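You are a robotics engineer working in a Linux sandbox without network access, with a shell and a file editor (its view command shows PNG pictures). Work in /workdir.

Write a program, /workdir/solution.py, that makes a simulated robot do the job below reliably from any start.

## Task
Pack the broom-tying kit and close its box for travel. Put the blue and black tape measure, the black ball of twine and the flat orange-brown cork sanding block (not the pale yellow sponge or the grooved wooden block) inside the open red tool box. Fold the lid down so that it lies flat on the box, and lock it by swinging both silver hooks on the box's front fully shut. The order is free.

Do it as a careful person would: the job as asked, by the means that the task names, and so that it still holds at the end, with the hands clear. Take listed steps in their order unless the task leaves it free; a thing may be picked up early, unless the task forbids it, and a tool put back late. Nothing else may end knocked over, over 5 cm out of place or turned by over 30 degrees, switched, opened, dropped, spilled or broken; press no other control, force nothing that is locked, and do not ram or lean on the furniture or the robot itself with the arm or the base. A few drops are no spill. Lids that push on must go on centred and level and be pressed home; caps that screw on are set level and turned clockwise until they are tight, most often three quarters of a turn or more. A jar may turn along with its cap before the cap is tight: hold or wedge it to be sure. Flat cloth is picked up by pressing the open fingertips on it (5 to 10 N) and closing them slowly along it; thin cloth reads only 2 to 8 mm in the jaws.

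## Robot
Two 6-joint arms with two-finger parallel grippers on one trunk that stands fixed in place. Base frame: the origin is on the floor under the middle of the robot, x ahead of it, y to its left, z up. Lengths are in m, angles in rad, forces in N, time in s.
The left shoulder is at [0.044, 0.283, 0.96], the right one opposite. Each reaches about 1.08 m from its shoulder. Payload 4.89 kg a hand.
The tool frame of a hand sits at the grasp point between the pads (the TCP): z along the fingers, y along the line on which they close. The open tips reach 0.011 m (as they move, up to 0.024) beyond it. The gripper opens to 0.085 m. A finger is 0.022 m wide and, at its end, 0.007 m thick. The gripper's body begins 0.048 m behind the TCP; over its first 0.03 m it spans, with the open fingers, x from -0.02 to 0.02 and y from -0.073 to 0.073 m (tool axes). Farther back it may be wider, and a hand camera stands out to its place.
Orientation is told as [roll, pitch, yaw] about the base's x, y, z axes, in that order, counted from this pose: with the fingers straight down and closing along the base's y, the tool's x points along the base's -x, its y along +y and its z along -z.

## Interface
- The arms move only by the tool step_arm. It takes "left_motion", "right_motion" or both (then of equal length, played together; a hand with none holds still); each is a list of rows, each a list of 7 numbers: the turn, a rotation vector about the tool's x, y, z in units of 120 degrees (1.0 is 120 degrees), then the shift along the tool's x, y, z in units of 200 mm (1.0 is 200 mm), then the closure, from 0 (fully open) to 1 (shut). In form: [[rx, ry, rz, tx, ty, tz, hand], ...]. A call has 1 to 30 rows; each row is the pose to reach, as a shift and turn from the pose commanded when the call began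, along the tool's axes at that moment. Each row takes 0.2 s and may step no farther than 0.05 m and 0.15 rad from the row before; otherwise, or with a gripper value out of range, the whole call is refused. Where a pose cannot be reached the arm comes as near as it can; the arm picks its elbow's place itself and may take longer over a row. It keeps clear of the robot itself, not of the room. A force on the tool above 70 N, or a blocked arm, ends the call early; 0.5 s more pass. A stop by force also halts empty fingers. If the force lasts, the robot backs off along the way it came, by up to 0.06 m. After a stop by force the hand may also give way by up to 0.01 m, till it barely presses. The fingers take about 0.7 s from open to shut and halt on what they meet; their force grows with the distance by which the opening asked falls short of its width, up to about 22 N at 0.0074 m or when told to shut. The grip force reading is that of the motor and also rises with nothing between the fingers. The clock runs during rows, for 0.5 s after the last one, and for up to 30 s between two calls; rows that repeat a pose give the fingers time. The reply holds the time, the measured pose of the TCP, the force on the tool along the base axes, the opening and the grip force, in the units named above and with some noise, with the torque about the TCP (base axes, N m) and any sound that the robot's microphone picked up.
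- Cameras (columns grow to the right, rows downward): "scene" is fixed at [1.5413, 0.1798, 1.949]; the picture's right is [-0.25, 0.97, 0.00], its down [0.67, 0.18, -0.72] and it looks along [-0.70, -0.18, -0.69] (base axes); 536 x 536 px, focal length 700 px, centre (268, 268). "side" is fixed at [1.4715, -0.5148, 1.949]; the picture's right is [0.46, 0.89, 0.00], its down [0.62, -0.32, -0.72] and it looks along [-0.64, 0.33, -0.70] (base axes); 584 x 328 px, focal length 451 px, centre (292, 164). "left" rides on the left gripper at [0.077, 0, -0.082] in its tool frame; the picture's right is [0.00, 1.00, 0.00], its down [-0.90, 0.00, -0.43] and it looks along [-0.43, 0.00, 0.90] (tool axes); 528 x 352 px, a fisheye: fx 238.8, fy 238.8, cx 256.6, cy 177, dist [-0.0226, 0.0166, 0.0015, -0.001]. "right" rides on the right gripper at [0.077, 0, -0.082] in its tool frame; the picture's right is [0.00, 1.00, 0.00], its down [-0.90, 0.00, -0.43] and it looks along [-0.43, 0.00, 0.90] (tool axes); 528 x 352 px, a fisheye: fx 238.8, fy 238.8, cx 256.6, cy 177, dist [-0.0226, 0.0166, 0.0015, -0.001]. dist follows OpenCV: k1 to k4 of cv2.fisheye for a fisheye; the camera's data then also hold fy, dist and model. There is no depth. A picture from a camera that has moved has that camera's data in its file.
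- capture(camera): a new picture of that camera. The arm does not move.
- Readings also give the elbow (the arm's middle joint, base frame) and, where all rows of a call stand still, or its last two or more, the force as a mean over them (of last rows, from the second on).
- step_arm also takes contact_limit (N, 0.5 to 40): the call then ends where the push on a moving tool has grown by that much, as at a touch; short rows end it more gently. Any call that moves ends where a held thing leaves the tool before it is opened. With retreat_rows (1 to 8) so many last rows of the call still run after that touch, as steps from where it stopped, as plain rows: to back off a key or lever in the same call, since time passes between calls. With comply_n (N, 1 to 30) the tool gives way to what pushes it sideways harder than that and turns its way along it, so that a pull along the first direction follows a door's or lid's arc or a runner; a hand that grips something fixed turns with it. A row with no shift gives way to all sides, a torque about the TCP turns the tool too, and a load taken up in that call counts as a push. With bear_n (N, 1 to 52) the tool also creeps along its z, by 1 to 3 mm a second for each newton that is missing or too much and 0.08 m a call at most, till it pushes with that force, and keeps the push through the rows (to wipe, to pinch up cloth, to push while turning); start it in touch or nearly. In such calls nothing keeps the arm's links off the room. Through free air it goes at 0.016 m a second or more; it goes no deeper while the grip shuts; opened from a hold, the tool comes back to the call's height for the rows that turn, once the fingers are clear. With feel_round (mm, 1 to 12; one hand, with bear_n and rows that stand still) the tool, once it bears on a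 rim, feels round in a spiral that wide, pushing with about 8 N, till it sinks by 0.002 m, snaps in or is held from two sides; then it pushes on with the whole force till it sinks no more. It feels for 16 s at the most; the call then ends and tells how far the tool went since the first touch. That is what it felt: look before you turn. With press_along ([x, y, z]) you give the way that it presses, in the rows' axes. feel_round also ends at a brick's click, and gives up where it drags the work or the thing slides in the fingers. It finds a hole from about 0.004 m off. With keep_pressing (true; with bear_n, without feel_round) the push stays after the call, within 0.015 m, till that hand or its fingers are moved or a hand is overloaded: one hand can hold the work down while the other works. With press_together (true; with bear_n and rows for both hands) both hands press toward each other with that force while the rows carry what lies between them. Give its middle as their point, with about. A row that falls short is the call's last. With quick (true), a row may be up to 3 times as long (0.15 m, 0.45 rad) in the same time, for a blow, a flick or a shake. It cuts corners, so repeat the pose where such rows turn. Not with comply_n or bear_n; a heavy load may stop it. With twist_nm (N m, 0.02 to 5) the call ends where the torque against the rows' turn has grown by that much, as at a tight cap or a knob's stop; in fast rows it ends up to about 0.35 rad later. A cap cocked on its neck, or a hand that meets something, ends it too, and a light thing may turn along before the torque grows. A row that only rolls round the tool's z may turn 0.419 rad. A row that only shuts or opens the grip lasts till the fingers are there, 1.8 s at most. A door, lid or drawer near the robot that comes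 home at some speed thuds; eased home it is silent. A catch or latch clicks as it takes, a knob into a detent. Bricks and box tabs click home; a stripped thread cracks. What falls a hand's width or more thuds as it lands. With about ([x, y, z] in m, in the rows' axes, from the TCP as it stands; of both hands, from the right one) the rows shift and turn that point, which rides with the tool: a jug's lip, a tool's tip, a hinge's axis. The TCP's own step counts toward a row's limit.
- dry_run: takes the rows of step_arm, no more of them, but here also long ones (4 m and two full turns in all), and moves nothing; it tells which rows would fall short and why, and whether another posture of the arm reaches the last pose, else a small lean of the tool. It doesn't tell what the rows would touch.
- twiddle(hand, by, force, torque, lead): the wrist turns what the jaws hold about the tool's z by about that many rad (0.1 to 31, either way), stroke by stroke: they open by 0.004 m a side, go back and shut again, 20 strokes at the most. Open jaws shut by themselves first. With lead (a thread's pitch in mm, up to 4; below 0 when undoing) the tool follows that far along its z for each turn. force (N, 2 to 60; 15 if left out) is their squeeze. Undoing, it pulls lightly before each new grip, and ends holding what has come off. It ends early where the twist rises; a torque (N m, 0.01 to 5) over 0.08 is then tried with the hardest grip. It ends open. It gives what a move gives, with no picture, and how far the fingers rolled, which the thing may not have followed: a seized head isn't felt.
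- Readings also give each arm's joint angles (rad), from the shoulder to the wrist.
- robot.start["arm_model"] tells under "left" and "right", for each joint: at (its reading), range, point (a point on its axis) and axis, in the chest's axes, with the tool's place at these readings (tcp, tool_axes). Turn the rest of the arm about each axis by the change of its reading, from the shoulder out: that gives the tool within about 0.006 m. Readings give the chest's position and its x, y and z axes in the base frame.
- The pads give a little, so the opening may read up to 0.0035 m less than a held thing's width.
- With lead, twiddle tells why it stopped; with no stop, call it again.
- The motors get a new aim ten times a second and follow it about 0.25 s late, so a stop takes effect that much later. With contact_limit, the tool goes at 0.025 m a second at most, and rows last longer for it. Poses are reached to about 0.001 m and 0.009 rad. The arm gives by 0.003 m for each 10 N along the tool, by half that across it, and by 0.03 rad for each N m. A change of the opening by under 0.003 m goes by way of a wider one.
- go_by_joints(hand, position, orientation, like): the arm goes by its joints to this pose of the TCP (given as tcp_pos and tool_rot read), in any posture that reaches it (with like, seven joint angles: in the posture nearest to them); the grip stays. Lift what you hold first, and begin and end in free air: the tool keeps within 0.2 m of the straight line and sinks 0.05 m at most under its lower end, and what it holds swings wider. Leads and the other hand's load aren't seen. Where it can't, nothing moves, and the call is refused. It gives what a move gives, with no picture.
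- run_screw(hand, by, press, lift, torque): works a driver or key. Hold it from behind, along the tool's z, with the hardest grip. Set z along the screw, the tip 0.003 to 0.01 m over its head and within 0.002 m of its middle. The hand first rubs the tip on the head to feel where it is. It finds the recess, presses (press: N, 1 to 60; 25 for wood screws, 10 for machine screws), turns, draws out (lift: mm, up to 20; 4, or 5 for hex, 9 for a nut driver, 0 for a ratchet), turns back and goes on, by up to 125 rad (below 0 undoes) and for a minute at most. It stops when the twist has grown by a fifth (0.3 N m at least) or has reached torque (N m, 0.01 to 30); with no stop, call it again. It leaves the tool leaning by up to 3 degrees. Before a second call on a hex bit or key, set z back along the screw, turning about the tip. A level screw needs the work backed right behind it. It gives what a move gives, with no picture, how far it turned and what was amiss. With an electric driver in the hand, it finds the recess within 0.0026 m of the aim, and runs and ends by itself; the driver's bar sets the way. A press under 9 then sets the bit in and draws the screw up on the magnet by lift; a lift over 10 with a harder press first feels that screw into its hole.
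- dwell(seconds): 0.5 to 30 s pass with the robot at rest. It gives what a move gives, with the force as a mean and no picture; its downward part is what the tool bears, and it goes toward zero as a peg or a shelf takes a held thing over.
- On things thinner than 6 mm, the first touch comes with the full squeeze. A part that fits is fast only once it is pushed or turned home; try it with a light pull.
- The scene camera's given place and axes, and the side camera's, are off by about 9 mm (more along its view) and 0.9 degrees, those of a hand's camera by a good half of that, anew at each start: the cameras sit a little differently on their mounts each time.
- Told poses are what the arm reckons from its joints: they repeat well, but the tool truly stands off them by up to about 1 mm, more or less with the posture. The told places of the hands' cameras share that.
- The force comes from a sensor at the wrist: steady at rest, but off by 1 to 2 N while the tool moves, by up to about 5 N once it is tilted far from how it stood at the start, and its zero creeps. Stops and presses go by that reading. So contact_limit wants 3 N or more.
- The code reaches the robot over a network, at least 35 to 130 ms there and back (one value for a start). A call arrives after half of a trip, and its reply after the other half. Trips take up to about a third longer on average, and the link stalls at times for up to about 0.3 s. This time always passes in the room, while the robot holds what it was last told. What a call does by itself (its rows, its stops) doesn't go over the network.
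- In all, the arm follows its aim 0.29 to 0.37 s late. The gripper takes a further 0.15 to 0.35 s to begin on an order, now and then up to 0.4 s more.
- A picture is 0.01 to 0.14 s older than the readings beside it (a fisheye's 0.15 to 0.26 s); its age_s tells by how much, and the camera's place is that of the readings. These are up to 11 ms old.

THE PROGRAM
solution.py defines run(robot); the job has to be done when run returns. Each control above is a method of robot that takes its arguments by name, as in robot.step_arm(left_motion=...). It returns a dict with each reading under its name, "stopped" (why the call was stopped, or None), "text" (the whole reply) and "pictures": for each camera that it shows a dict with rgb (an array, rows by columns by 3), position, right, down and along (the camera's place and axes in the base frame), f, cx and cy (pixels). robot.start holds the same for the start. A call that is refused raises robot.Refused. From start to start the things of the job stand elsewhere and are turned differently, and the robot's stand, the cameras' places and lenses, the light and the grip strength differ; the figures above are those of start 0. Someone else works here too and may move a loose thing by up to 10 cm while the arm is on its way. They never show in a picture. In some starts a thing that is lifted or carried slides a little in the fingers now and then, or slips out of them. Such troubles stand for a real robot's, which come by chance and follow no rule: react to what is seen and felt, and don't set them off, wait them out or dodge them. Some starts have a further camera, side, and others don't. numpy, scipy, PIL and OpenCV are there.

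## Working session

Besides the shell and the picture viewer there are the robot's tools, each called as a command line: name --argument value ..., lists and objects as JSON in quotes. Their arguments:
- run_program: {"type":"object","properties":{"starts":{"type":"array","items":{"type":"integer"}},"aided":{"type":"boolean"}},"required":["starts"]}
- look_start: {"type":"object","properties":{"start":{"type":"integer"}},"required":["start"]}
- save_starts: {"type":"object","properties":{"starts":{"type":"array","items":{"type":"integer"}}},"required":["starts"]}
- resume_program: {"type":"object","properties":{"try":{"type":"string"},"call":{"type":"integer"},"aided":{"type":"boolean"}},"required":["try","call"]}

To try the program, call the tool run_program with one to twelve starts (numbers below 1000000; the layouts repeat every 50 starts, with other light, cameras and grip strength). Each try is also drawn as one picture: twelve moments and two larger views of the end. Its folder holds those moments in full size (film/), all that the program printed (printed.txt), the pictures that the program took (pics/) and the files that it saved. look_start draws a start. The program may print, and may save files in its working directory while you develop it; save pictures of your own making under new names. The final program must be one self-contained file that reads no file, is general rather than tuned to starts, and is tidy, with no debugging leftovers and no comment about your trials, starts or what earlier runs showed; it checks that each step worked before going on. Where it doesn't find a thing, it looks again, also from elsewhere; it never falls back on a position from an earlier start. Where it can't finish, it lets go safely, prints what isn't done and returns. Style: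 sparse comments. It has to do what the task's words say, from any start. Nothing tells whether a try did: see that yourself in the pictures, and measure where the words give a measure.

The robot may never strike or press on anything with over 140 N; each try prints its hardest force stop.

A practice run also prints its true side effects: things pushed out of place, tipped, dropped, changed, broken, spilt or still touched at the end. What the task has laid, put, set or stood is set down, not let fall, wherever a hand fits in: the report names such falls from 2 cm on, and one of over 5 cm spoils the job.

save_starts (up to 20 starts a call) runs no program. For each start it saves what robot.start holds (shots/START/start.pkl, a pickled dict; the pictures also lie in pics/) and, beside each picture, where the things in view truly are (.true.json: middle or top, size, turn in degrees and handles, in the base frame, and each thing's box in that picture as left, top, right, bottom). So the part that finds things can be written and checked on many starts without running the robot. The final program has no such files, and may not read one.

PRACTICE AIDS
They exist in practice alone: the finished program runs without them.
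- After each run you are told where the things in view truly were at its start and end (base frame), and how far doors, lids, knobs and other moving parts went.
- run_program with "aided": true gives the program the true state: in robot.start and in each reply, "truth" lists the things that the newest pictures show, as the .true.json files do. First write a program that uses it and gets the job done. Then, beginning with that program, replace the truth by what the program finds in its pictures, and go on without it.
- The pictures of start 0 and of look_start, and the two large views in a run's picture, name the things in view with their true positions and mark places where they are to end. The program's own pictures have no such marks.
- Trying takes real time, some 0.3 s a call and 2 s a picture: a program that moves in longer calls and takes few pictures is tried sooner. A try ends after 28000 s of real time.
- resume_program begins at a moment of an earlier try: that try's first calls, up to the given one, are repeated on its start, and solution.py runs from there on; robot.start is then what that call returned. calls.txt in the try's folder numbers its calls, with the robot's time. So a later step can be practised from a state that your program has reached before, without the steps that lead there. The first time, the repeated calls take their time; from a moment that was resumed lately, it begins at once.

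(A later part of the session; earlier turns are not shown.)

```bash
cd /workdir; cat src/70_job.py
```

```text
# ---------------------------------------------------------------- the job

# Viewpoints as (x, y, z, pitch, yaw) of the tool; those of the box count from the box.
VIEWPOINTS = {
    'left': [(0.55, 0.15, 1.22, 0, 0), (0.55, 0.22, 1.2, 0, 1), (0.55, 0.3, 1.14, -0.55, 0),
             (0.55, 0.4, 1.2, 0, -1), (0.5, 0.5, 1.22, 0, -0.6)],
    'right': [(0.55, -0.1, 1.2, 0, 0), (0.62, -0.15, 1.2, 0, -1), (0.52, -0.25, 1.14, -0.55, 0),
              (0.62, -0.35, 1.2, 0, 1), (0.55, -0.42, 1.2, 0, 0)]}
FURTHER_VIEWPOINTS = {
    'left': [(0.68, 0.1, 1.23, 0, -1.4), (0.68, 0.3, 1.23, 0, 1.4), (0.42, 0.2, 1.15, 0.2, 0), (0.65, 0.55, 1.2, 0, 0)],
    'right': [(0.42, -0.1, 1.15, 0.2, 0), (0.74, -0.1, 1.21, 0, -1.5), (0.76, -0.25, 1.19, -0.2, 0),
              (0.6, -0.6, 1.17, 0, 0.8), (0.42, -0.45, 1.15, 0.2, 0)]}
BOX_VIEWPOINTS = [(-0.03, 0.08, 0.35, 0, 0.9), (-0.03, -0.08, 0.35, 0, -0.9), (-0.2, 0, 0.28, -0.4, 0)]
PARKED = {'left': (0.42, 0.58, 1.27, 0, -0.3), 'right': (0.42, -0.6, 1.27, 0, 0.3)}
ROOM_NEEDED = {'sanding block': 0.13, 'tape measure': 0.085, 'ball of twine': 0.12}
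HOOK_NAMES = 'right hook', 'left hook'


class Setback(Exception):
    """A step didn't work out, and the scene has to be looked at again."""


class NoRoom(Setback):
    """There is no way to grip a thing, or no place for it in the box."""


def viewpoint(x, y, z, pitch, yaw):
    return vec(x, y, z), tool_axes(0, pitch, yaw)


def likeness(a, b):
    """1 for two poses that put the fingers in the same places, 2 if they also hold the hand alike."""
    if np.linalg.norm(a[0] - b[0]) > 0.012 or abs(a[1][:, 1] @ b[1][:, 1]) < 0.98:
        return 0
    return 1 + (np.linalg.norm(turn_between(a[1], b[1])) < 0.3)


def lid_pose(box, degrees, side, depth=0.019, gap=0.0):
    """The open fingers astride the lid's front wall: one pushes it from behind (side 1) or bears its rim (side -1)."""
    lean = np.radians(np.interp(degrees, (5, 50, 62, 105), (55, 40, 38, 27)))
    axes = spin(Y, -lean) @ tool_axes(0, 0, np.pi / 2)
    edge = swung_lid(vec(-LID_LENGTH, 0, LID_DEPTH * (side > 0)), np.radians(degrees))
    across = side * (MAX_OPENING / 2 - gap) * vec(np.cos(lean), 0, np.sin(lean))
    return box.out(edge + (depth - 0.011) * axes[:, 2] - across), box.axes @ axes


def hook_pose(box, pivot, slope, degrees, back=0.0):
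    """The shut fingers behind the tab of a hook that stands at that angle."""
    tip = pivot + spin(X, np.radians(degrees)) @ vec(-0.01, -0.019, 0.05)
    axes = spin(X, np.radians(min(degrees, 45))) @ tool_axes(0, slope - np.pi / 2, 0)
    return box.out(tip - (0.024 + back) * axes[:, 2]), box.axes @ axes


class Job:
    def __init__(self, robot):
        self.hands = self.right, self.left = Hand(robot, 'right'), Hand(robot, 'left')
        self.troubles, self.chance = (Setback, robot.Refused), np.random.default_rng(0)
        self.bench = self.box = self.drill = None
        self.lid_angle = LID_OPEN
        self.things, self.expected, self.unconfirmed, self.shunned = {}, {}, [], []
        self.handled, self.packed, self.locked = set(), set(), set()

    # ------------------------------------------------------------ getting about

    def fixtures(self):
        return box_solids(self.box, self.lid_angle) + drill_solids(self.drill) if self.box else []

    def solids(self, without=None):
        return self.fixtures() + [thing.solid for name, thing in self.things.items() if name != without]

    def other(self, hand):
        return self.left if hand is self.right else self.right

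    def travel(self, hand, pose):
        obstacles = Obstacles(self.solids() + arm_solids(self.other(hand)))
        goal, body = hand.chain.inverse(pose), body_of(hand.opening, hand.load)
        floor = self.bench + 0.06 if self.box else 1.07
        route = None if goal is None else find_route(hand, goal, body, obstacles, floor)
        if route is None:
            raise Setback(f'no free way for the {hand.name} hand')
        if ROUTE[0] < 0.03: NOTE('route', ROUTE)
        if not hand.move(route + [pose], step=0.045 if hand.load is None else 0.03, turn=0.14):
            raise Setback(f'the {hand.name} hand was stopped on its way')

    def park(self, hand):
        pose = viewpoint(*PARKED[hand.name])
        if np.linalg.norm(hand.pose[0] - pose[0]) > 0.02:
            self.travel(hand, pose)

    def can_follow(self, hand, way):
        joints, obstacles = hand.chain.follow(way), Obstacles(self.solids())
        return joints and all(arm_clearance(obstacles, hand, q) > 0.01
                              and hand.chain.links(q)[1][:, 2].min() > self.bench + 0.08 for q in joints)

    # ------------------------------------------------------------ looking

    def pictures(self, hand, poses):
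        self.park(self.other(hand))
        if hand.opening < 0.08:
            hand.set_opening(MAX_OPENING)
        views = []
        for pose in poses:
            inward = unit((hand.chain.points[0] - pose[0]) * (1, 1, 0))
            nearer = (shifted(pose, step * inward) for step in np.arange(0, 0.2, 0.02))
            pose = next((near for near in nearer if hand.chain.inverse(near) is not None), pose)
            try:
                self.travel(hand, pose)
            except Setback as setback:
                print('Missed a viewpoint:', setback)
            views.append(hand.look())
        return views

    def survey(self):
        """Finds everything anew; looks from further viewpoints if something is missing."""
        views, score = [], 0.0
        for viewpoints, scatter in ((VIEWPOINTS, 0), (FURTHER_VIEWPOINTS, vec(0.04, 0.04, 0, 0.08, 0.25))):
            for hand in (self.left, self.right):
                points = [point + scatter * self.chance.uniform(-1, 1, 5) for point in viewpoints[hand.name]]
                views += self.pictures(hand, [viewpoint(*point) for point in points])
            if self.bench is None:
                height, agreeing = calibrate(views, [hand.camera for hand in self.hands])
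                NOTE('calibrated', height, agreeing)
                if agreeing < 100:
                    continue
                self.bench = height
            box, score, lid_angle = max(((*find_box(views, self.bench, angle), angle) for angle in (LID_OPEN, 0)),
                                        key=lambda found: found[1])
            NOTE('box', box, score, lid_angle)
            if score < 0.15:
                continue
            self.box, self.lid_angle, self.drill = box, lid_angle, find_drill(views, self.bench) or self.drill
            NOTE('drill', self.drill, DBG)
            if lid_angle == 0 or self.find_things(views + (self.look_at_box() if self.handled else [])):
                return
        if score < 0.15:
            raise Setback('the tool box was not found')

    def belied(self, thing):
        return any(other.name == thing.name and np.linalg.norm(other.centre - thing.centre) < 0.006
                   for other in self.unconfirmed)

    def credence(self, thing):
        """A sighting's score, weighed with how the thing stood and where it was last known to be."""
        score = thing.score - thing.form.tipped * (0.04 if thing.name in self.handled else 0.12)
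        if thing.name in self.expected and not self.belied(thing):
            score += 0.15 - 0.25 * ramp(np.linalg.norm(thing.centre - self.expected[thing.name]), 0.12, 0.6)
        return score

    def find_things(self, views):
        """A thing that was set down in the box counts as packed unless it is clearly seen elsewhere."""
        obstacles = Obstacles(self.fixtures())
        for name, places in likely_places(views, self.bench, obstacles).items():
            found = sorted(sightings(name, places, views, self.box, obstacles),
                           key=lambda thing: 0.15 * self.belied(thing) - self.credence(thing))
            NOTE('found', *found[:1], '| next', *[t for t in found if np.linalg.norm(t.centre - found[0].centre) > 0.04][:1])
            leaves = found and name in self.packed and not inside(self.box, found[0].centre)
            if found and self.credence(found[0]) > (0.58 if leaves else 0.44):
                self.note(found[0])
            elif name not in self.packed:
                self.things.pop(name, None)
        return len(self.things) == len(FORMS)

    def note(self, thing):
        self.things[thing.name], self.expected[thing.name] = thing, thing.centre
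        (self.packed.add if inside(self.box, thing.centre) else self.packed.discard)(thing.name)

    def check_box(self, views, lid_angles):
        """The box and its lid's angle as new pictures show them, near where the box was."""
        box, score, lid_angle = max(((*fit(views, box_bodies(angle), self.box, ((5, 0.008), (1.5, 0.002)), pull=200), angle)
                                     for angle in lid_angles), key=lambda found: found[1])
        NOTE('box check', box, score, lid_angle)
        if score < (0.12 if len(views) > 1 else 0.07) or np.linalg.norm(box.place - self.box.place) > 0.015:
            raise Setback('the box is not where it was')
        return box, lid_angle

    def look_at_box(self):
        poses = [viewpoint(*point) for point in BOX_VIEWPOINTS]
        views = self.pictures(self.left, [(self.box.out(place), self.box.axes @ axes) for place, axes in poses])
        self.box, self.lid_angle = self.check_box(views, (LID_OPEN, 0))
        return views

    def close_up(self, hand, thing, share=0.55):
        """A list with a new picture, if that share of the thing's place is in sight in it."""
        return clear_views([hand.look()], Obstacles(self.solids(thing.name)), thing.spot.place, share)

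    def gone(self, thing, views, least_score):
        """Whether the pictures belie the thing's place. A place that is found again after that is believed."""
        if not views or self.belied(thing):
            return False
        seen = fit_thing(thing.name, thing.form, views, thing.spot)
        NOTE('check', seen, np.linalg.norm(seen.centre - thing.centre))
        if seen.score > least_score and np.linalg.norm(seen.centre - thing.centre) < 0.017:
            return False
        self.unconfirmed.append(thing)
        return True

    # ------------------------------------------------------------ packing

    def pick_cost(self, name, solids):
        return plan_pick(self.hands, self.things[name], Obstacles(solids), lambda *_: 0)[0]

    def next_thing(self, names):
        """The thing that the others hinder least; of equals, the one that is hardest to get at."""
        def hindrance(name):
            among, alone = (min(self.pick_cost(name, solids), 20) for solids in (self.solids(name), self.fixtures()))
            return among - 1.2 * alone + 50 * (among == 20)
        return min(names, key=hindrance) if len(names) > 1 else names[0]

    def best_place(self, hand, grasp):
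        name = grasp.thing.name
        keep_free = sum(ROOM_NEEDED[other] for other in FORMS if other != name and other not in self.packed)
        return plan_place(hand, grasp, self.box, Obstacles(self.solids(name)), keep_free, self.shunned)

    def plan(self, name, hands):
        costs = {}

        def further_cost(hand, grasp):
            kind = hand.name, round(grasp.width, 2), grasp.tilt
            if kind not in costs:
                costs[kind] = self.best_place(hand, grasp)[0]
            return costs[kind] + 1.5 * sum(likeness(grasp.pose, pose) for pose in self.shunned)

        cost, hand, grasp = plan_pick(hands, self.things[name], Obstacles(self.solids(name)), further_cost)
        if grasp is None:
            raise NoRoom(f'no room for the {name}')
        NOTE('plan', name, hand.name, cost, grasp.width, grasp.opening, np.degrees(grasp.tilt), grasp.room)
        return hand, grasp

    def hover(self, name):
        """Brings a hand over the thing, until a picture from there agrees with the plan."""
        hands = self.hands
        for _ in range(4):
            hand, grasp = self.plan(name, hands)
            hands = hand, self.other(hand)
            self.park(self.other(hand))
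            hand.set_opening(grasp.opening)
            try:
                self.travel(hand, grasp.way_out[-1])
            except Setback:
                self.shunned.append(grasp.pose)
                raise
            thing = grasp.thing
            views = self.close_up(hand, thing)
            if self.gone(thing, views, 0.38):
                raise Setback(f'the {name} is not where it was')
            seen = fit_thing(name, thing.form, thing.views + views, thing.spot) if views else thing
            NOTE('joint', seen, apart(seen, thing))
            if apart(seen, thing) < 0.004:
                break
            self.note(seen)
        return hand, grasp

    def grip(self, hand, grasp):
        thing, trouble = grasp.thing, None
        hand.move(grasp.way_out[-2::-1], step=0.005, contact_limit=5)
        if self.gone(thing, self.close_up(hand, thing, 0.25), 0.22):
            trouble = f'the {thing.name} is not where it was'
        elif np.linalg.norm(hand.pose[0] - grasp.pose[0]) > 0.006:
            self.shunned.append(grasp.pose)
            trouble = f'the fingers met something on their way to the {thing.name}'
        else:
            self.handled.add(thing.name)
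            hand.set_opening(grasp.width - SQUEEZE)
            if not self.holds(hand, grasp) or hand.opening > grasp.width + 0.006:
                self.shunned.append(grasp.pose)
                hand.set_opening(grasp.opening)
                trouble = f'the fingers did not close on the {thing.name}'
        if trouble:
            self.withdraw(hand, grasp.way_out)
            raise Setback(trouble)
        hand.load = grasp.load
        self.packed.discard(thing.name)
        del self.things[thing.name]

    def withdraw(self, hand, way_out):
        nearest = int(np.argmin([np.linalg.norm(place - hand.pose[0]) for place, _ in way_out]))
        hand.move(way_out[nearest + 1:] or way_out[-1:], step=0.015)

    def holds(self, hand, grasp):
        return hand.opening > grasp.width - SQUEEZE + 0.004 and 'left the tool' not in (hand.reply['stopped'] or '')

    def check_hold(self, hand, grasp, way_out):
        """If the thing is gone, the hand rises clear of it, by the way out where that is near."""
        if not self.holds(hand, grasp):
            hand.load = None
            self.expected[grasp.thing.name] = vec(*hand.pose[0][:2], grasp.thing.centre[2])
            if min(np.linalg.norm(place - hand.pose[0]) for place, _ in interpolate(way_out[0], way_out, 0.01, 1)) < 0.02:
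                self.withdraw(hand, way_out)
            else:
                self.rise(hand)
            raise Setback(f'the {grasp.thing.name} slipped out of the fingers')

    def rise(self, hand):
        pose, body, obstacles = hand.pose, body_of(hand.opening), Obstacles(self.solids())
        while lowest(body, pose) < self.bench + 0.12 and obstacles.clearance(body, shifted(pose, 0.01 * Z)) > 0.012:
            pose = shifted(pose, 0.01 * Z)
        hand.move([pose], step=0.02)

    def lower(self, hand, pose):
        """Lowers the load toward the pose till it rests. Returns how far above the pose that is."""
        opening = hand.opening
        if hand.move([shifted(pose, 0.018 * Z)], step=0.005, contact_limit=5):
            hand.move([shifted(pose, -0.012 * Z)], step=0.0012, contact_limit=3.5)
        if hand.pose[0][2] > pose[0][2] + 0.005 and hand.opening > opening - 0.004:
            hand.move([shifted(pose, -0.012 * Z)], step=0.0012, contact_limit=6)
        return hand.pose[0][2] - pose[0][2]

    def release(self, hand, way_out):
        hand.set_opening(hand.opening + RELEASE + 0.002)
        hand.load = None
        self.withdraw(hand, way_out)

    def put_in(self, hand, grasp, pose, carry):
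        way_out = [pose, shifted(pose, OVER_RIM / 2), shifted(pose, OVER_RIM)]
        try:
            if not hand.move(carry or grasp.way_out[1:], step=0.04, turn=0.14):
                raise Setback(f'the {hand.name} hand was stopped on its way')
            if not carry:
                self.travel(hand, way_out[-1])
        finally:
            self.check_hold(hand, grasp, grasp.way_out)
        self.check_box([hand.look()], [LID_OPEN])
        gap = self.lower(hand, pose)
        NOTE('set down', hand.pose[0] - pose[0])
        self.check_hold(hand, grasp, way_out)
        if gap > 0.04:
            hand.move(way_out[-1:], step=0.015)
            self.check_hold(hand, grasp, way_out)
            raise Setback('something is in the way in the box')
        self.release(hand, way_out)
        points = grasp.load @ pose[1].T + pose[0]
        spot = Spot(*(points.min(0) + points.max(0))[:2] / 2, grasp.turn + yaw_of(pose[1]), self.bench + BOX_FLOOR)
        thing = Thing(grasp.thing.name, grasp.thing.form, spot)
        views = self.close_up(hand, thing)
        seen = fit_thing(thing.name, thing.form, views, spot) if views else thing
        NOTE('placed', thing, seen)
        self.note(seen if seen.score > 0.35 else thing)

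    def put_back(self, hand, grasp):
        try:
            self.travel(hand, grasp.way_out[-1])
            hand.move(grasp.way_out[-2::-1], step=0.003, contact_limit=5)
        finally:
            self.check_hold(hand, grasp, grasp.way_out)
        self.release(hand, grasp.way_out)
        self.note(grasp.thing)

    def let_go(self):
        """Sets down what a hand still holds, right where it is."""
        for hand in self.hands:
            if hand.load is not None:
                start = hand.pose
                depth = lowest(spheres_of(hand.load), start) - self.bench
                self.lower(hand, shifted(start, -depth * Z))
                self.release(hand, [start])

    def stow(self, name):
        hand, grasp = self.hover(name)
        pose = self.best_place(hand, grasp)[1]
        if pose is None:
            raise NoRoom(f'no room for the {name}')
        carry = plan_carry(hand, grasp, shifted(pose, OVER_RIM), self.box, Obstacles(self.solids(name)))
        NOTE('carry', carry and np.array([(*p[0], grasp.rolls_off(yaw_of(p[1])), inside(self.box, p[0], 0.03)) for p in carry]))
        self.grip(hand, grasp)
        try:
            self.put_in(hand, grasp, pose, carry)
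        finally:
            if hand.load is not None:
                self.shunned.append(pose)
                self.put_back(hand, grasp)

    def drag(self, thing):
        """Draws a thing that is hemmed in toward the open, with the shut fingertips on its top."""
        drags = drag_choices(thing, Obstacles(self.solids(thing.name)))
        for way, hand in ((way, hand) for way in drags for hand in self.hands):
            if self.can_follow(hand, way):
                self.park(self.other(hand))
                hand.set_opening(0)
                self.travel(hand, way[0])
                hand.move([shifted(way[1], -0.006 * Z)], step=0.003, contact_limit=4)
                if np.linalg.norm(hand.pose[0] - way[1][0]) < 0.012:
                    self.handled.add(thing.name)
                    hand.move([shifted(hand.pose, way[2][0] - way[1][0])], step=0.004, bear_n=6)
                hand.move(way[-1:], step=0.015)
                return

    def make_room(self, name):
        """Frees the thing if it can't be gripped; else moves a packed thing further into the box."""
        if self.pick_cost(name, self.solids(name)) == np.inf:
            self.drag(self.things[name])
        elif self.packed:
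            self.stow(min(self.packed, key=lambda other: self.things[other].centre[1]))

    def pack(self):
        self.survey()
        while len(self.packed) < len(FORMS):
            names = [name for name in self.things if name not in self.packed]
            if not names or self.lid_angle == 0:
                raise Setback('not found: ' + ', '.join(sorted(set(FORMS) - self.packed)))
            name = self.next_thing(names)
            try:
                self.stow(name)
            except NoRoom:
                self.make_room(name)
                raise
        self.find_things(self.look_at_box())
        if len(self.packed) < len(FORMS):
            raise Setback('a thing is outside the box')

    # ------------------------------------------------------------ closing

    def close_lid(self):
        pose = functools.partial(lid_pose, self.box)
        ready, astride = pose(105, 1, -0.04, 0.01), pose(105, 1, gap=0.01)
        push, bear = [pose(a, 1) for a in range(105, 61, -3)], [pose(a, -1) for a in range(48, 7, -3)]
        hand = next((hand for hand in (self.left, self.right) if self.can_follow(hand, [ready] + bear[::4])), None)
        if hand is None:
            raise Setback('the lid is out of reach')
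        self.park(self.other(hand))
        hand.set_opening(MAX_OPENING)
        self.travel(hand, ready)
        if hand.move([astride], step=0.005, contact_limit=5) and hand.move(push) and hand.move(bear):
            hand.move([pose(5, -1, 0.012), pose(3.6, -1, 0.007)], step=0.003)
            hand.move([pose(0.5, -1, 0), pose(-1, -1, -0.004)], step=0.001)
            self.lid_angle = 0
        hand.back_off(0.05)
        self.look_at_box()
        if self.lid_angle:
            raise Setback('the lid is not down')

    def shut_hook(self, pivot):
        """Pushes a hook round to its stop. Returns whether it felt the stop, and a picture of the box's front."""
        for hand, slope in itertools.product(self.hands, np.radians((45, 35, 55))):
            pose = functools.partial(hook_pose, self.box, pivot, slope)
            approach, retreat = [pose(45, 0.12), pose(78, 0.05)], [pose(8), pose(8, 0.07)]
            if self.can_follow(hand, approach + [pose(a) for a in (78, 45, 15, -9)] + retreat):
                break
        else:
            raise Setback('a hook is out of reach')
        self.park(self.other(hand))
        hand.set_opening(0)
        self.travel(hand, approach[0])
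        if not (hand.move(approach[1:], step=0.025) and hand.move([pose(78)], step=0.005, contact_limit=5)):
            hand.back_off(0.07)
            raise Setback('the fingers met something on their way to a hook')
        if hand.move([pose(a) for a in range(75, 11, -3)], contact_limit=6):
            hand.move([pose(a) for a in range(11, -10, -1)], contact_limit=4)
        reached = min(range(-9, 79), key=lambda a: np.linalg.norm(pose(a)[0] - hand.pose[0]))
        NOTE('hook felt', reached)
        hand.move([pose(reached + 8), pose(reached + 8, 0.04), retreat[-1]], step=0.015)
        hand.set_opening(MAX_OPENING)
        return reached < 10, hand.look()

    def lock(self):
        for name, pivot in zip(HOOK_NAMES, HOOK_PIVOTS):
            if name not in self.locked:
                felt, view = self.shut_hook(pivot)
                angle = hook_angle(view, self.check_box([view], [0])[0], pivot)
                NOTE('hook seen', angle and np.degrees(angle), DBG)
                if not felt or angle is None or angle > np.radians(5):
                    raise Setback(f'the {name} is not fully shut')
                self.locked.add(name)

    # ------------------------------------------------------------ all of it

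    def undone(self):
        return ([f'the {name} is not in the box' for name in FORMS if name not in self.packed]
                + ['the lid is not down'] * bool(self.lid_angle)
                + [f'the {name} is not shut' for name in HOOK_NAMES if name not in self.locked])

    def attempt(self, again):
        self.let_go()
        if self.lid_angle:
            self.pack()
        elif again:
            self.survey()
            self.look_at_box()
        if self.lid_angle:
            self.close_lid()
        self.lock()

    def work(self):
        for count in range(12):
            try:
                self.attempt(count > 0)
                break
            except self.troubles as trouble:
                print('Setback:', trouble)
                NOTE('SETBACK', trouble)
        for step in (self.let_go, *(functools.partial(self.park, hand) for hand in self.hands)):
            try:
                step()
            except self.troubles as trouble:
                print('Setback:', trouble)
        print('Not done: ' + '; '.join(self.undone()) if self.undone() else 'Done: packed, closed and locked.')


def run(robot):
    Job(robot).work()
```

```bash
cd /workdir; cat src/20_camera.py src/25_calib.py src/30_things.py
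```

```text
# ---------------------------------------------------------------- cameras

class Camera:
    """What is learnt about a hand camera: how it sits on its mount (shift, turn), and the bench's tone in it."""

    def __init__(self):
        self.mount = np.zeros(6)
        self.neutral = np.zeros(3, np.float32)


class View:
    """One picture of a hand camera. `in_front` lists the bodies that ride with the tool and hide a part of it."""

    def __init__(self, picture, camera, in_front):
        self.camera = camera
        self.rgb = np.asarray(picture['rgb']).astype(np.float32)
        self.told_place = np.array(picture['position'], float)
        axes = np.array([picture[k] for k in ('right', 'down', 'along')], float).T
        self.told_axes = Rotation.from_matrix(axes).as_matrix()
        self.focal = vec(picture['f'], picture.get('fy', picture['f']))
        self.centre = vec(picture['cx'], picture['cy']) - 0.5
        self.dist = np.array(picture['dist'], float)
        self.free = self._unobstructed(in_front)
        self.update()

    def update(self):
        self.place, self.axes = self.frame(self.camera.mount)
        r, g, b = np.log(blur(self.rgb, 0.8) + 6).transpose(2, 0, 1)
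        # Brightness, red over green and green over blue, all counted from the bench's.
        self.tone = np.dstack([(r + g + b) / 3, r - g, g - b]) - self.camera.neutral

    def frame(self, mount):
        return (self.told_place + self.told_axes @ mount[:3],
                self.told_axes @ Rotation.from_rotvec(mount[3:]).as_matrix())

    def _bend(self, angle):
        a2, k = angle * angle, self.dist
        return 1 + a2 * (k[0] + a2 * (k[1] + a2 * (k[2] + a2 * k[3])))

    def _pixels(self, local):
        r = np.maximum(np.hypot(local[..., 0], local[..., 1]), 1e-9)
        angle = np.minimum(np.arctan2(r, local[..., 2]), 1.6)
        return local[..., :2] * (angle * self._bend(angle) / r)[..., None] * self.focal + self.centre

    def _unobstructed(self, bodies):
        rows, cols = np.indices(self.rgb.shape[:2])
        free = np.hypot(cols - self.centre[0], rows - self.centre[1]) < self.focal[0] * FISHEYE_FIELD
        hand = np.zeros(free.shape, np.uint8)
        for body in bodies:
            pixels = self._pixels((body - CAMERA_PLACE) @ CAMERA_AXES)
            cv2.fillConvexPoly(hand, cv2.convexHull(np.round(pixels).astype(np.int32)), 1)
        return (free & (grow(hand, 12) == 0)).astype(np.uint8)

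    def project(self, points):
        return self._pixels((points - self.place) @ self.axes)

    def rays(self, points):
        """Directions to the points in the camera's own axes."""
        return (points - self.place) @ self.axes

    def read(self, image, pixels):
        """Values of an image at the pixels (rows by columns by 2), and which of them are in sight."""
        pixels = pixels.astype(np.float32)
        return (cv2.remap(image, pixels, None, cv2.INTER_LINEAR),
                cv2.remap(self.free, pixels, None, cv2.INTER_NEAREST) > 0)

    def sample(self, image, points):
        return self.read(image, self.project(points))

    def past(self, obstacles, centre):
        """This picture, less the parts round the centre where an obstacle stands nearer."""
        distance, ahead = np.linalg.norm(centre - self.place), unit(centre - self.place)
        across = unit(cross(ahead, self.axes[:, 1]))
        steps = np.array(list(itertools.product(np.arange(-0.078, 0.08, 0.006), repeat=2)))
        points = centre - 0.02 * ahead + steps @ np.array([across, cross(ahead, across)])
        view = copy.copy(self)
        view.free = self.free.copy()
        for x, y in self.project(points[obstacles.hide(self.place, points)]):
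            cv2.circle(view.free, (round(x), round(y)), round(1 + 0.005 * self.focal[0] / distance), 0, -1)
        return view

    def outline(self, points, count):
        """Pixels evenly round the outline of a convex body, and the outward direction at each."""
        local = self.rays(points)
        ahead = unit(local.sum(0))
        across = unit(vec(ahead[2], 0, -ahead[0]))
        plane = np.array([across, cross(ahead, across)])
        flat = local @ plane.T / np.maximum(local @ ahead, 0.01)[:, None]
        hull = cv2.convexHull(flat.astype(np.float32))[:, 0]
        hull = np.vstack([hull, hull[:1]])
        run = np.r_[0, np.hypot(*np.diff(hull, axis=0).T).cumsum()]
        at = (np.arange(count) + vec(0.45, 0.55)[:, None]) * run[-1] / count
        a, b = self._pixels(np.dstack([np.interp(at, run, c) for c in hull.T]) @ plane + ahead)
        normals = (b - a)[:, ::-1] * (1, -1)
        return (a + b) / 2, normals / (np.hypot(*normals.T)[:, None] + 1e-9)


def grow(mask, radius):
    disc = cv2.getStructuringElement(cv2.MORPH_ELLIPSE, (2 * radius + 1,) * 2)
    return cv2.dilate(mask.astype(np.uint8), disc)


def blur(image, sigma):
    return cv2.GaussianBlur(image.astype(np.float32), (0, 0), sigma)


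def plane_grid(low, high, height, step):
    xs, ys = np.meshgrid(np.arange(low[0], high[0], step), np.arange(low[1], high[1], step), indexing='ij')
    return np.dstack([xs, ys, np.full_like(xs, height)])
# ---------------------------------------------------------------- calibration on the bench's texture

def bench_texture(view, grid):
    """The picture's fine grain as seen from above, and where it shows a dull surface from near enough."""
    rgb = blur(view.rgb, 0.6) + 4
    dull = (rgb.max(2) / rgb.min(2) < 1.7) & (rgb.mean(2) > 30)
    both, seen = view.sample(np.dstack([np.log(rgb.mean(2)), dull]).astype(np.float32), grid)
    offset = view.place - grid
    seen &= (both[..., 1] > 0.5) & (np.hypot(offset[..., 0], offset[..., 1]) < 1.3 * offset[..., 2])
    grain = blur(both[..., 0], 0.8) - blur(both[..., 0], 4)
    return np.clip(grain, -0.06, 0.06) * seen, seen


def bench_height(views):
    """The height at which the pictures agree best."""
    def agreement(height):
        grid = plane_grid(*WORK_AREA, height, 0.005)
        maps = [bench_texture(view, grid) for view in views]
        return sum((a * b).sum() / (np.sqrt((a[in_b] ** 2).sum() * (b[in_a] ** 2).sum()) + 0.5)
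                   for (a, in_a), (b, in_b) in itertools.combinations(maps, 2))
    return max(np.arange(0.7, 1.0, 0.005), key=agreement)


def peak_offset(three):
    return 0.5 * (three[0] - three[2]) / min(three[0] - 2 * three[1] + three[2], -1e-9)


def bench_matches(views, height, reach):
    """For each pair of pictures, the rays that meet the same patches of the bench."""
    step, half = 0.002, 12
    grid = plane_grid(*WORK_AREA, height, step)
    maps = [bench_texture(view, grid) for view in views]
    clear = [cv2.blur(seen.astype(np.float32), (2 * half + 1,) * 2) > 0.97 for _, seen in maps]
    edge, found = half + reach, []
    for a, b in itertools.combinations(range(len(views)), 2):
        points, shifts = [], []
        for i, j in edge + 16 * np.argwhere((clear[a] & clear[b])[edge:-edge:16, edge:-edge:16]):
            score = cv2.matchTemplate(maps[b][0][i - edge:i + edge + 1, j - edge:j + edge + 1],
                                      maps[a][0][i - half:i + half + 1, j - half:j + half + 1],
                                      cv2.TM_CCOEFF_NORMED)
            r, c = np.unravel_index(score.argmax(), score.shape)
            if score[r, c] > 0.5 and min(r, c) > 0 and max(r, c) < 2 * reach:
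                points.append(grid[i, j])
                shifts.append(step * vec(r - reach + peak_offset(score[r - 1:r + 2, c]),
                                         c - reach + peak_offset(score[r, c - 1:c + 2]), 0))
        if len(points) >= 4:
            found.append((a, views[a].rays(np.array(points)), b, views[b].rays(np.add(points, shifts))))
    return found


def calibrate(views, cameras):
    """Learns the cameras' mounts and tones. Returns the bench's height and how many patches of it agree."""
    def gaps(x, matches):
        frames = [view.frame(x[:-1].reshape(-1, 6)[cameras.index(view.camera)]) for view in views]

        def landing(k, rays):
            place, rays = frames[k][0], rays @ frames[k][1].T
            return place[:2] + rays[:, :2] * (x[-1] - place[2]) / rays[:, 2:]
        return np.concatenate([landing(a, rays_a) - landing(b, rays_b) for a, rays_a, b, rays_b in matches])

    prior = np.tile([0.005] * 3 + [0.01] * 3, len(cameras))
    x = np.r_[np.concatenate([camera.mount for camera in cameras]), bench_height(views[::2])]
    for reach, scale in ((12, 0.002), (4, 0.0006)):
        matches = bench_matches(views, x[-1], reach)
        if not matches:
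            return x[-1], 0
        x = least_squares(lambda x: np.r_[gaps(x, matches).ravel() / scale, x[:-1] / prior],
                          x, loss='cauchy', x_scale=0.005).x
        for camera, mount in zip(cameras, x[:-1].reshape(-1, 6)):
            camera.mount = mount
        for view in views:
            view.update()

    grid = plane_grid(*WORK_AREA, x[-1], 0.005)
    for camera in cameras:
        tones = np.vstack([view.sample(view.tone, grid)[0][bench_texture(view, grid)[1]]
                           for view in views if view.camera is camera])
        # Glare only ever turns the bench bluer.
        camera.neutral = camera.neutral + np.float32([np.median(tones[:, 0]), *np.percentile(tones[:, 1:], 70, axis=0)])
    for view in views:
        view.update()
    return x[-1], int((np.linalg.norm(gaps(x, matches), axis=1) < 0.0012).sum())
# ---------------------------------------------------------------- the things' shapes

def rod(start, end, radius):
    """Corner points of a round rod along x."""
    angles = np.arange(12) * np.pi / 6
    return np.array([(x, radius * np.cos(a), radius * np.sin(a)) for x in (start, end) for a in angles])


def tray(depth, rounding):
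    """Corner points of the box's body or lid: a rim at z = 0, and rounded edges at the given depth."""
    radius, angles = 0.01, np.linspace(0, np.pi / 2, 4)
    rings = [(radius, 0)] + [(radius - rounding * (1 - np.cos(a)), depth - np.sign(depth) * rounding * (1 - np.sin(a)))
                             for a in angles]
    return np.array([(*((BOX_HALF - radius + r * vec(np.cos(a), np.sin(a))) * sides), z)
                     for r, z in rings for a in angles for sides in itertools.product((-1, 1), repeat=2)])


class Form:
    """One way in which a thing can rest. `grips` lists (direction of closing, height of the grasp point);
    `rolls` tells that it can roll along its own x."""

    def __init__(self, points, grips, tipped=None, round_=False, rolls=False):
        points = points if tipped is None else points @ spin(tipped, np.pi / 2).T
        low, high = points.min(0), points.max(0)
        self.points = points - vec((low[0] + high[0]) / 2, (low[1] + high[1]) / 2, low[2])
        self.size, self.grips, self.tipped = high - low, grips, tipped is not None
        self.round, self.rolls = round_, rolls


BLOCK = corners((-0.055, -0.031, 0), (0.055, 0.031, 0.03))
TAPE = np.array([(x, y, z) for y in (-0.016, 0.016) for x, z in
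                 [(-0.035, 0), (0.035, 0)] + [(0.036 * np.cos(a), 0.031 + 0.036 * np.sin(a))
                                              for a in np.linspace(0, np.pi, 11)]])
BALL = np.array([(r * np.cos(a), r * np.sin(a), 0.035 + side * z) for a in np.arange(20) * np.pi / 10
                 for r, z in ((0.0378, 0.008), (0.0365, 0.022), (0.033, 0.031), (0.028, 0.035)) for side in (1, -1)])
LENGTHWISE, CROSSWISE = 0.0, np.pi / 2

FORMS = {
    'sanding block': [Form(BLOCK, [(CROSSWISE, 0.022)]),
                      Form(BLOCK, [(CROSSWISE, 0.04)], tipped=X),
                      Form(BLOCK, [(LENGTHWISE, 0.085)], tipped=Y)],
    'tape measure': [Form(TAPE, [(CROSSWISE, 0.038), (CROSSWISE, 0.054), (LENGTHWISE, 0.027)], rolls=True),
                     Form(TAPE, [(LENGTHWISE, 0.022), (CROSSWISE, 0.022)], tipped=X)],
    'ball of twine': [Form(BALL, [(a, 0.034) for a in np.arange(12) * np.pi / 12], round_=True),
                      Form(BALL, [(LENGTHWISE, 0.036), (CROSSWISE, 0.036)], tipped=X, rolls=True)],
}

# The box's frame: under the middle of its bottom, x toward the hinge.
BOX_HALF = vec(0.1, 0.2)
BOX_HEIGHT, BOX_WALL, BOX_FLOOR = 0.12, 0.004, 0.004
BOX_BODY = tray(-BOX_HEIGHT, 0.009) + BOX_HEIGHT * Z
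HINGE, LID_LENGTH, LID_DEPTH, LID_OPEN = vec(0.102, 0, 0.12), 0.202, 0.045, np.radians(105)
LID = tray(LID_DEPTH, 0.005) - HINGE[0] * X
LID_HANDLE = corners((-0.108, -0.06, LID_DEPTH), (-0.096, 0.06, 0.085))
HOOK_PIVOTS, HOOK_OPEN = (vec(-0.106, -0.12, 0.085), vec(-0.106, 0.12, 0.085)), np.radians(60)
HOOK = (corners((-0.006, -0.0125, -0.011), (0.006, 0.011, 0.066)), corners((-0.022, -0.0125, 0.044), (0, -0.008, 0.062)))

# The cordless drill that stands among the things; its frame is on the bench, x along the bit.
DRILL_AXIS = vec(0, 0, 0.198)
DRILL_HOUSING = rod(-0.0755, 0.055, 0.029) + DRILL_AXIS
DRILL_CHUCK = np.vstack([rod(0.055, 0.077, 0.025), rod(0.077, 0.125, 0.021)]) + DRILL_AXIS
DRILL_BIT = rod(0.125, 0.2, 0.004) + DRILL_AXIS
DRILL_GRIP = corners((-0.035, -0.017, 0.068), (0.035, 0.017, 0.175))
DRILL_BATTERY = np.vstack([corners((-0.048, -0.038, 0), (0.06, 0.038, 0.048)),
                           corners((-0.045, -0.034, 0.048), (0.052, 0.034, 0.068))])


class Spot:
    """Where a thing stands: a place and a turn about the vertical."""

    def __init__(self, x, y, yaw, z):
        self.place, self.yaw, self.axes = vec(x, y, z), yaw, spin(Z, yaw)

    def out(self, points):
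        return points @ self.axes.T + self.place

    def into(self, points):
        return (points - self.place) @ self.axes


def inside(box, points, margin=0.0):
    return bool((np.abs(box.into(points)[..., :2]) < BOX_HALF - margin).all())


def swung_lid(points, angle):
    return HINGE + points @ spin(Y, angle).T


class Solid:
    """A convex body, kept as the planes that touch it from 26 sides."""
    SIDES = np.array([unit(vec(*side)) for side in itertools.product((-1, 0, 1), repeat=3) if any(side)])

    def __init__(self, points, axes=np.eye(3), radius=0.0):
        self.normals = self.SIDES @ axes.T
        self.offsets = (points @ self.normals.T).max(0) + radius


class Obstacles:
    def __init__(self, solids):
        self.planes = np.float32([np.c_[solid.normals, -solid.offsets] for solid in solids]).reshape(-1, 4)

    def distances(self, points):
        """From each point to the nearest solid; negative inside one."""
        flat = np.ones((4, points.size // 3), np.float32)
        flat[:3] = points.reshape(-1, 3).T
        return (self.planes @ flat).reshape(-1, len(Solid.SIDES), flat.shape[1]).max(1).min(0).reshape(points.shape[:-1])

    def hide(self, eye, points):
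        """Which of the points can't be seen from the eye."""
        start = (self.planes @ np.r_[eye, 1]).reshape(-1, len(Solid.SIDES), 1)
        rate = (self.planes[:, :3] @ (points - eye).T).reshape(-1, len(Solid.SIDES), len(points)) + 1e-9
        enter = np.where(rate < 0, -start / rate, 0).max(1)
        return (enter < np.where(rate > 0, -start / rate, 1).min(1).clip(0, 1)).any(0)

    def clearance(self, spheres, pose):
        return (self.distances(spheres[:, :3] @ pose[1].T + pose[0]) - spheres[:, 3]).min()


def box_solids(box, lid_angle):
    (x, y), w = BOX_HALF, BOX_WALL
    walls = [corners((x - w, -y, 0), (x, y, BOX_HEIGHT)), corners((-x, y - w, 0), (x, y, BOX_HEIGHT))]
    parts = walls + [wall * (-1, -1, 1) for wall in walls]
    swings = [spin(X, angle) for angle in ((HOOK_OPEN,) if lid_angle else (HOOK_OPEN, 0))]
    hooks = [Solid(box.out(pivot + part @ swing.T), box.axes @ swing)
             for pivot in HOOK_PIVOTS for part in HOOK for swing in swings]
    lid = [Solid(box.out(swung_lid(part, lid_angle)), box.axes @ spin(Y, lid_angle)) for part in (LID, LID_HANDLE)]
    return [Solid(box.out(part), box.axes) for part in parts] + hooks + lid


def drill_solids(drill):
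    parts = (DRILL_HOUSING, DRILL_CHUCK, DRILL_BIT, DRILL_GRIP, DRILL_BATTERY)
    return [Solid(drill.out(part), drill.axes, 0.003) for part in parts] if drill else []
```

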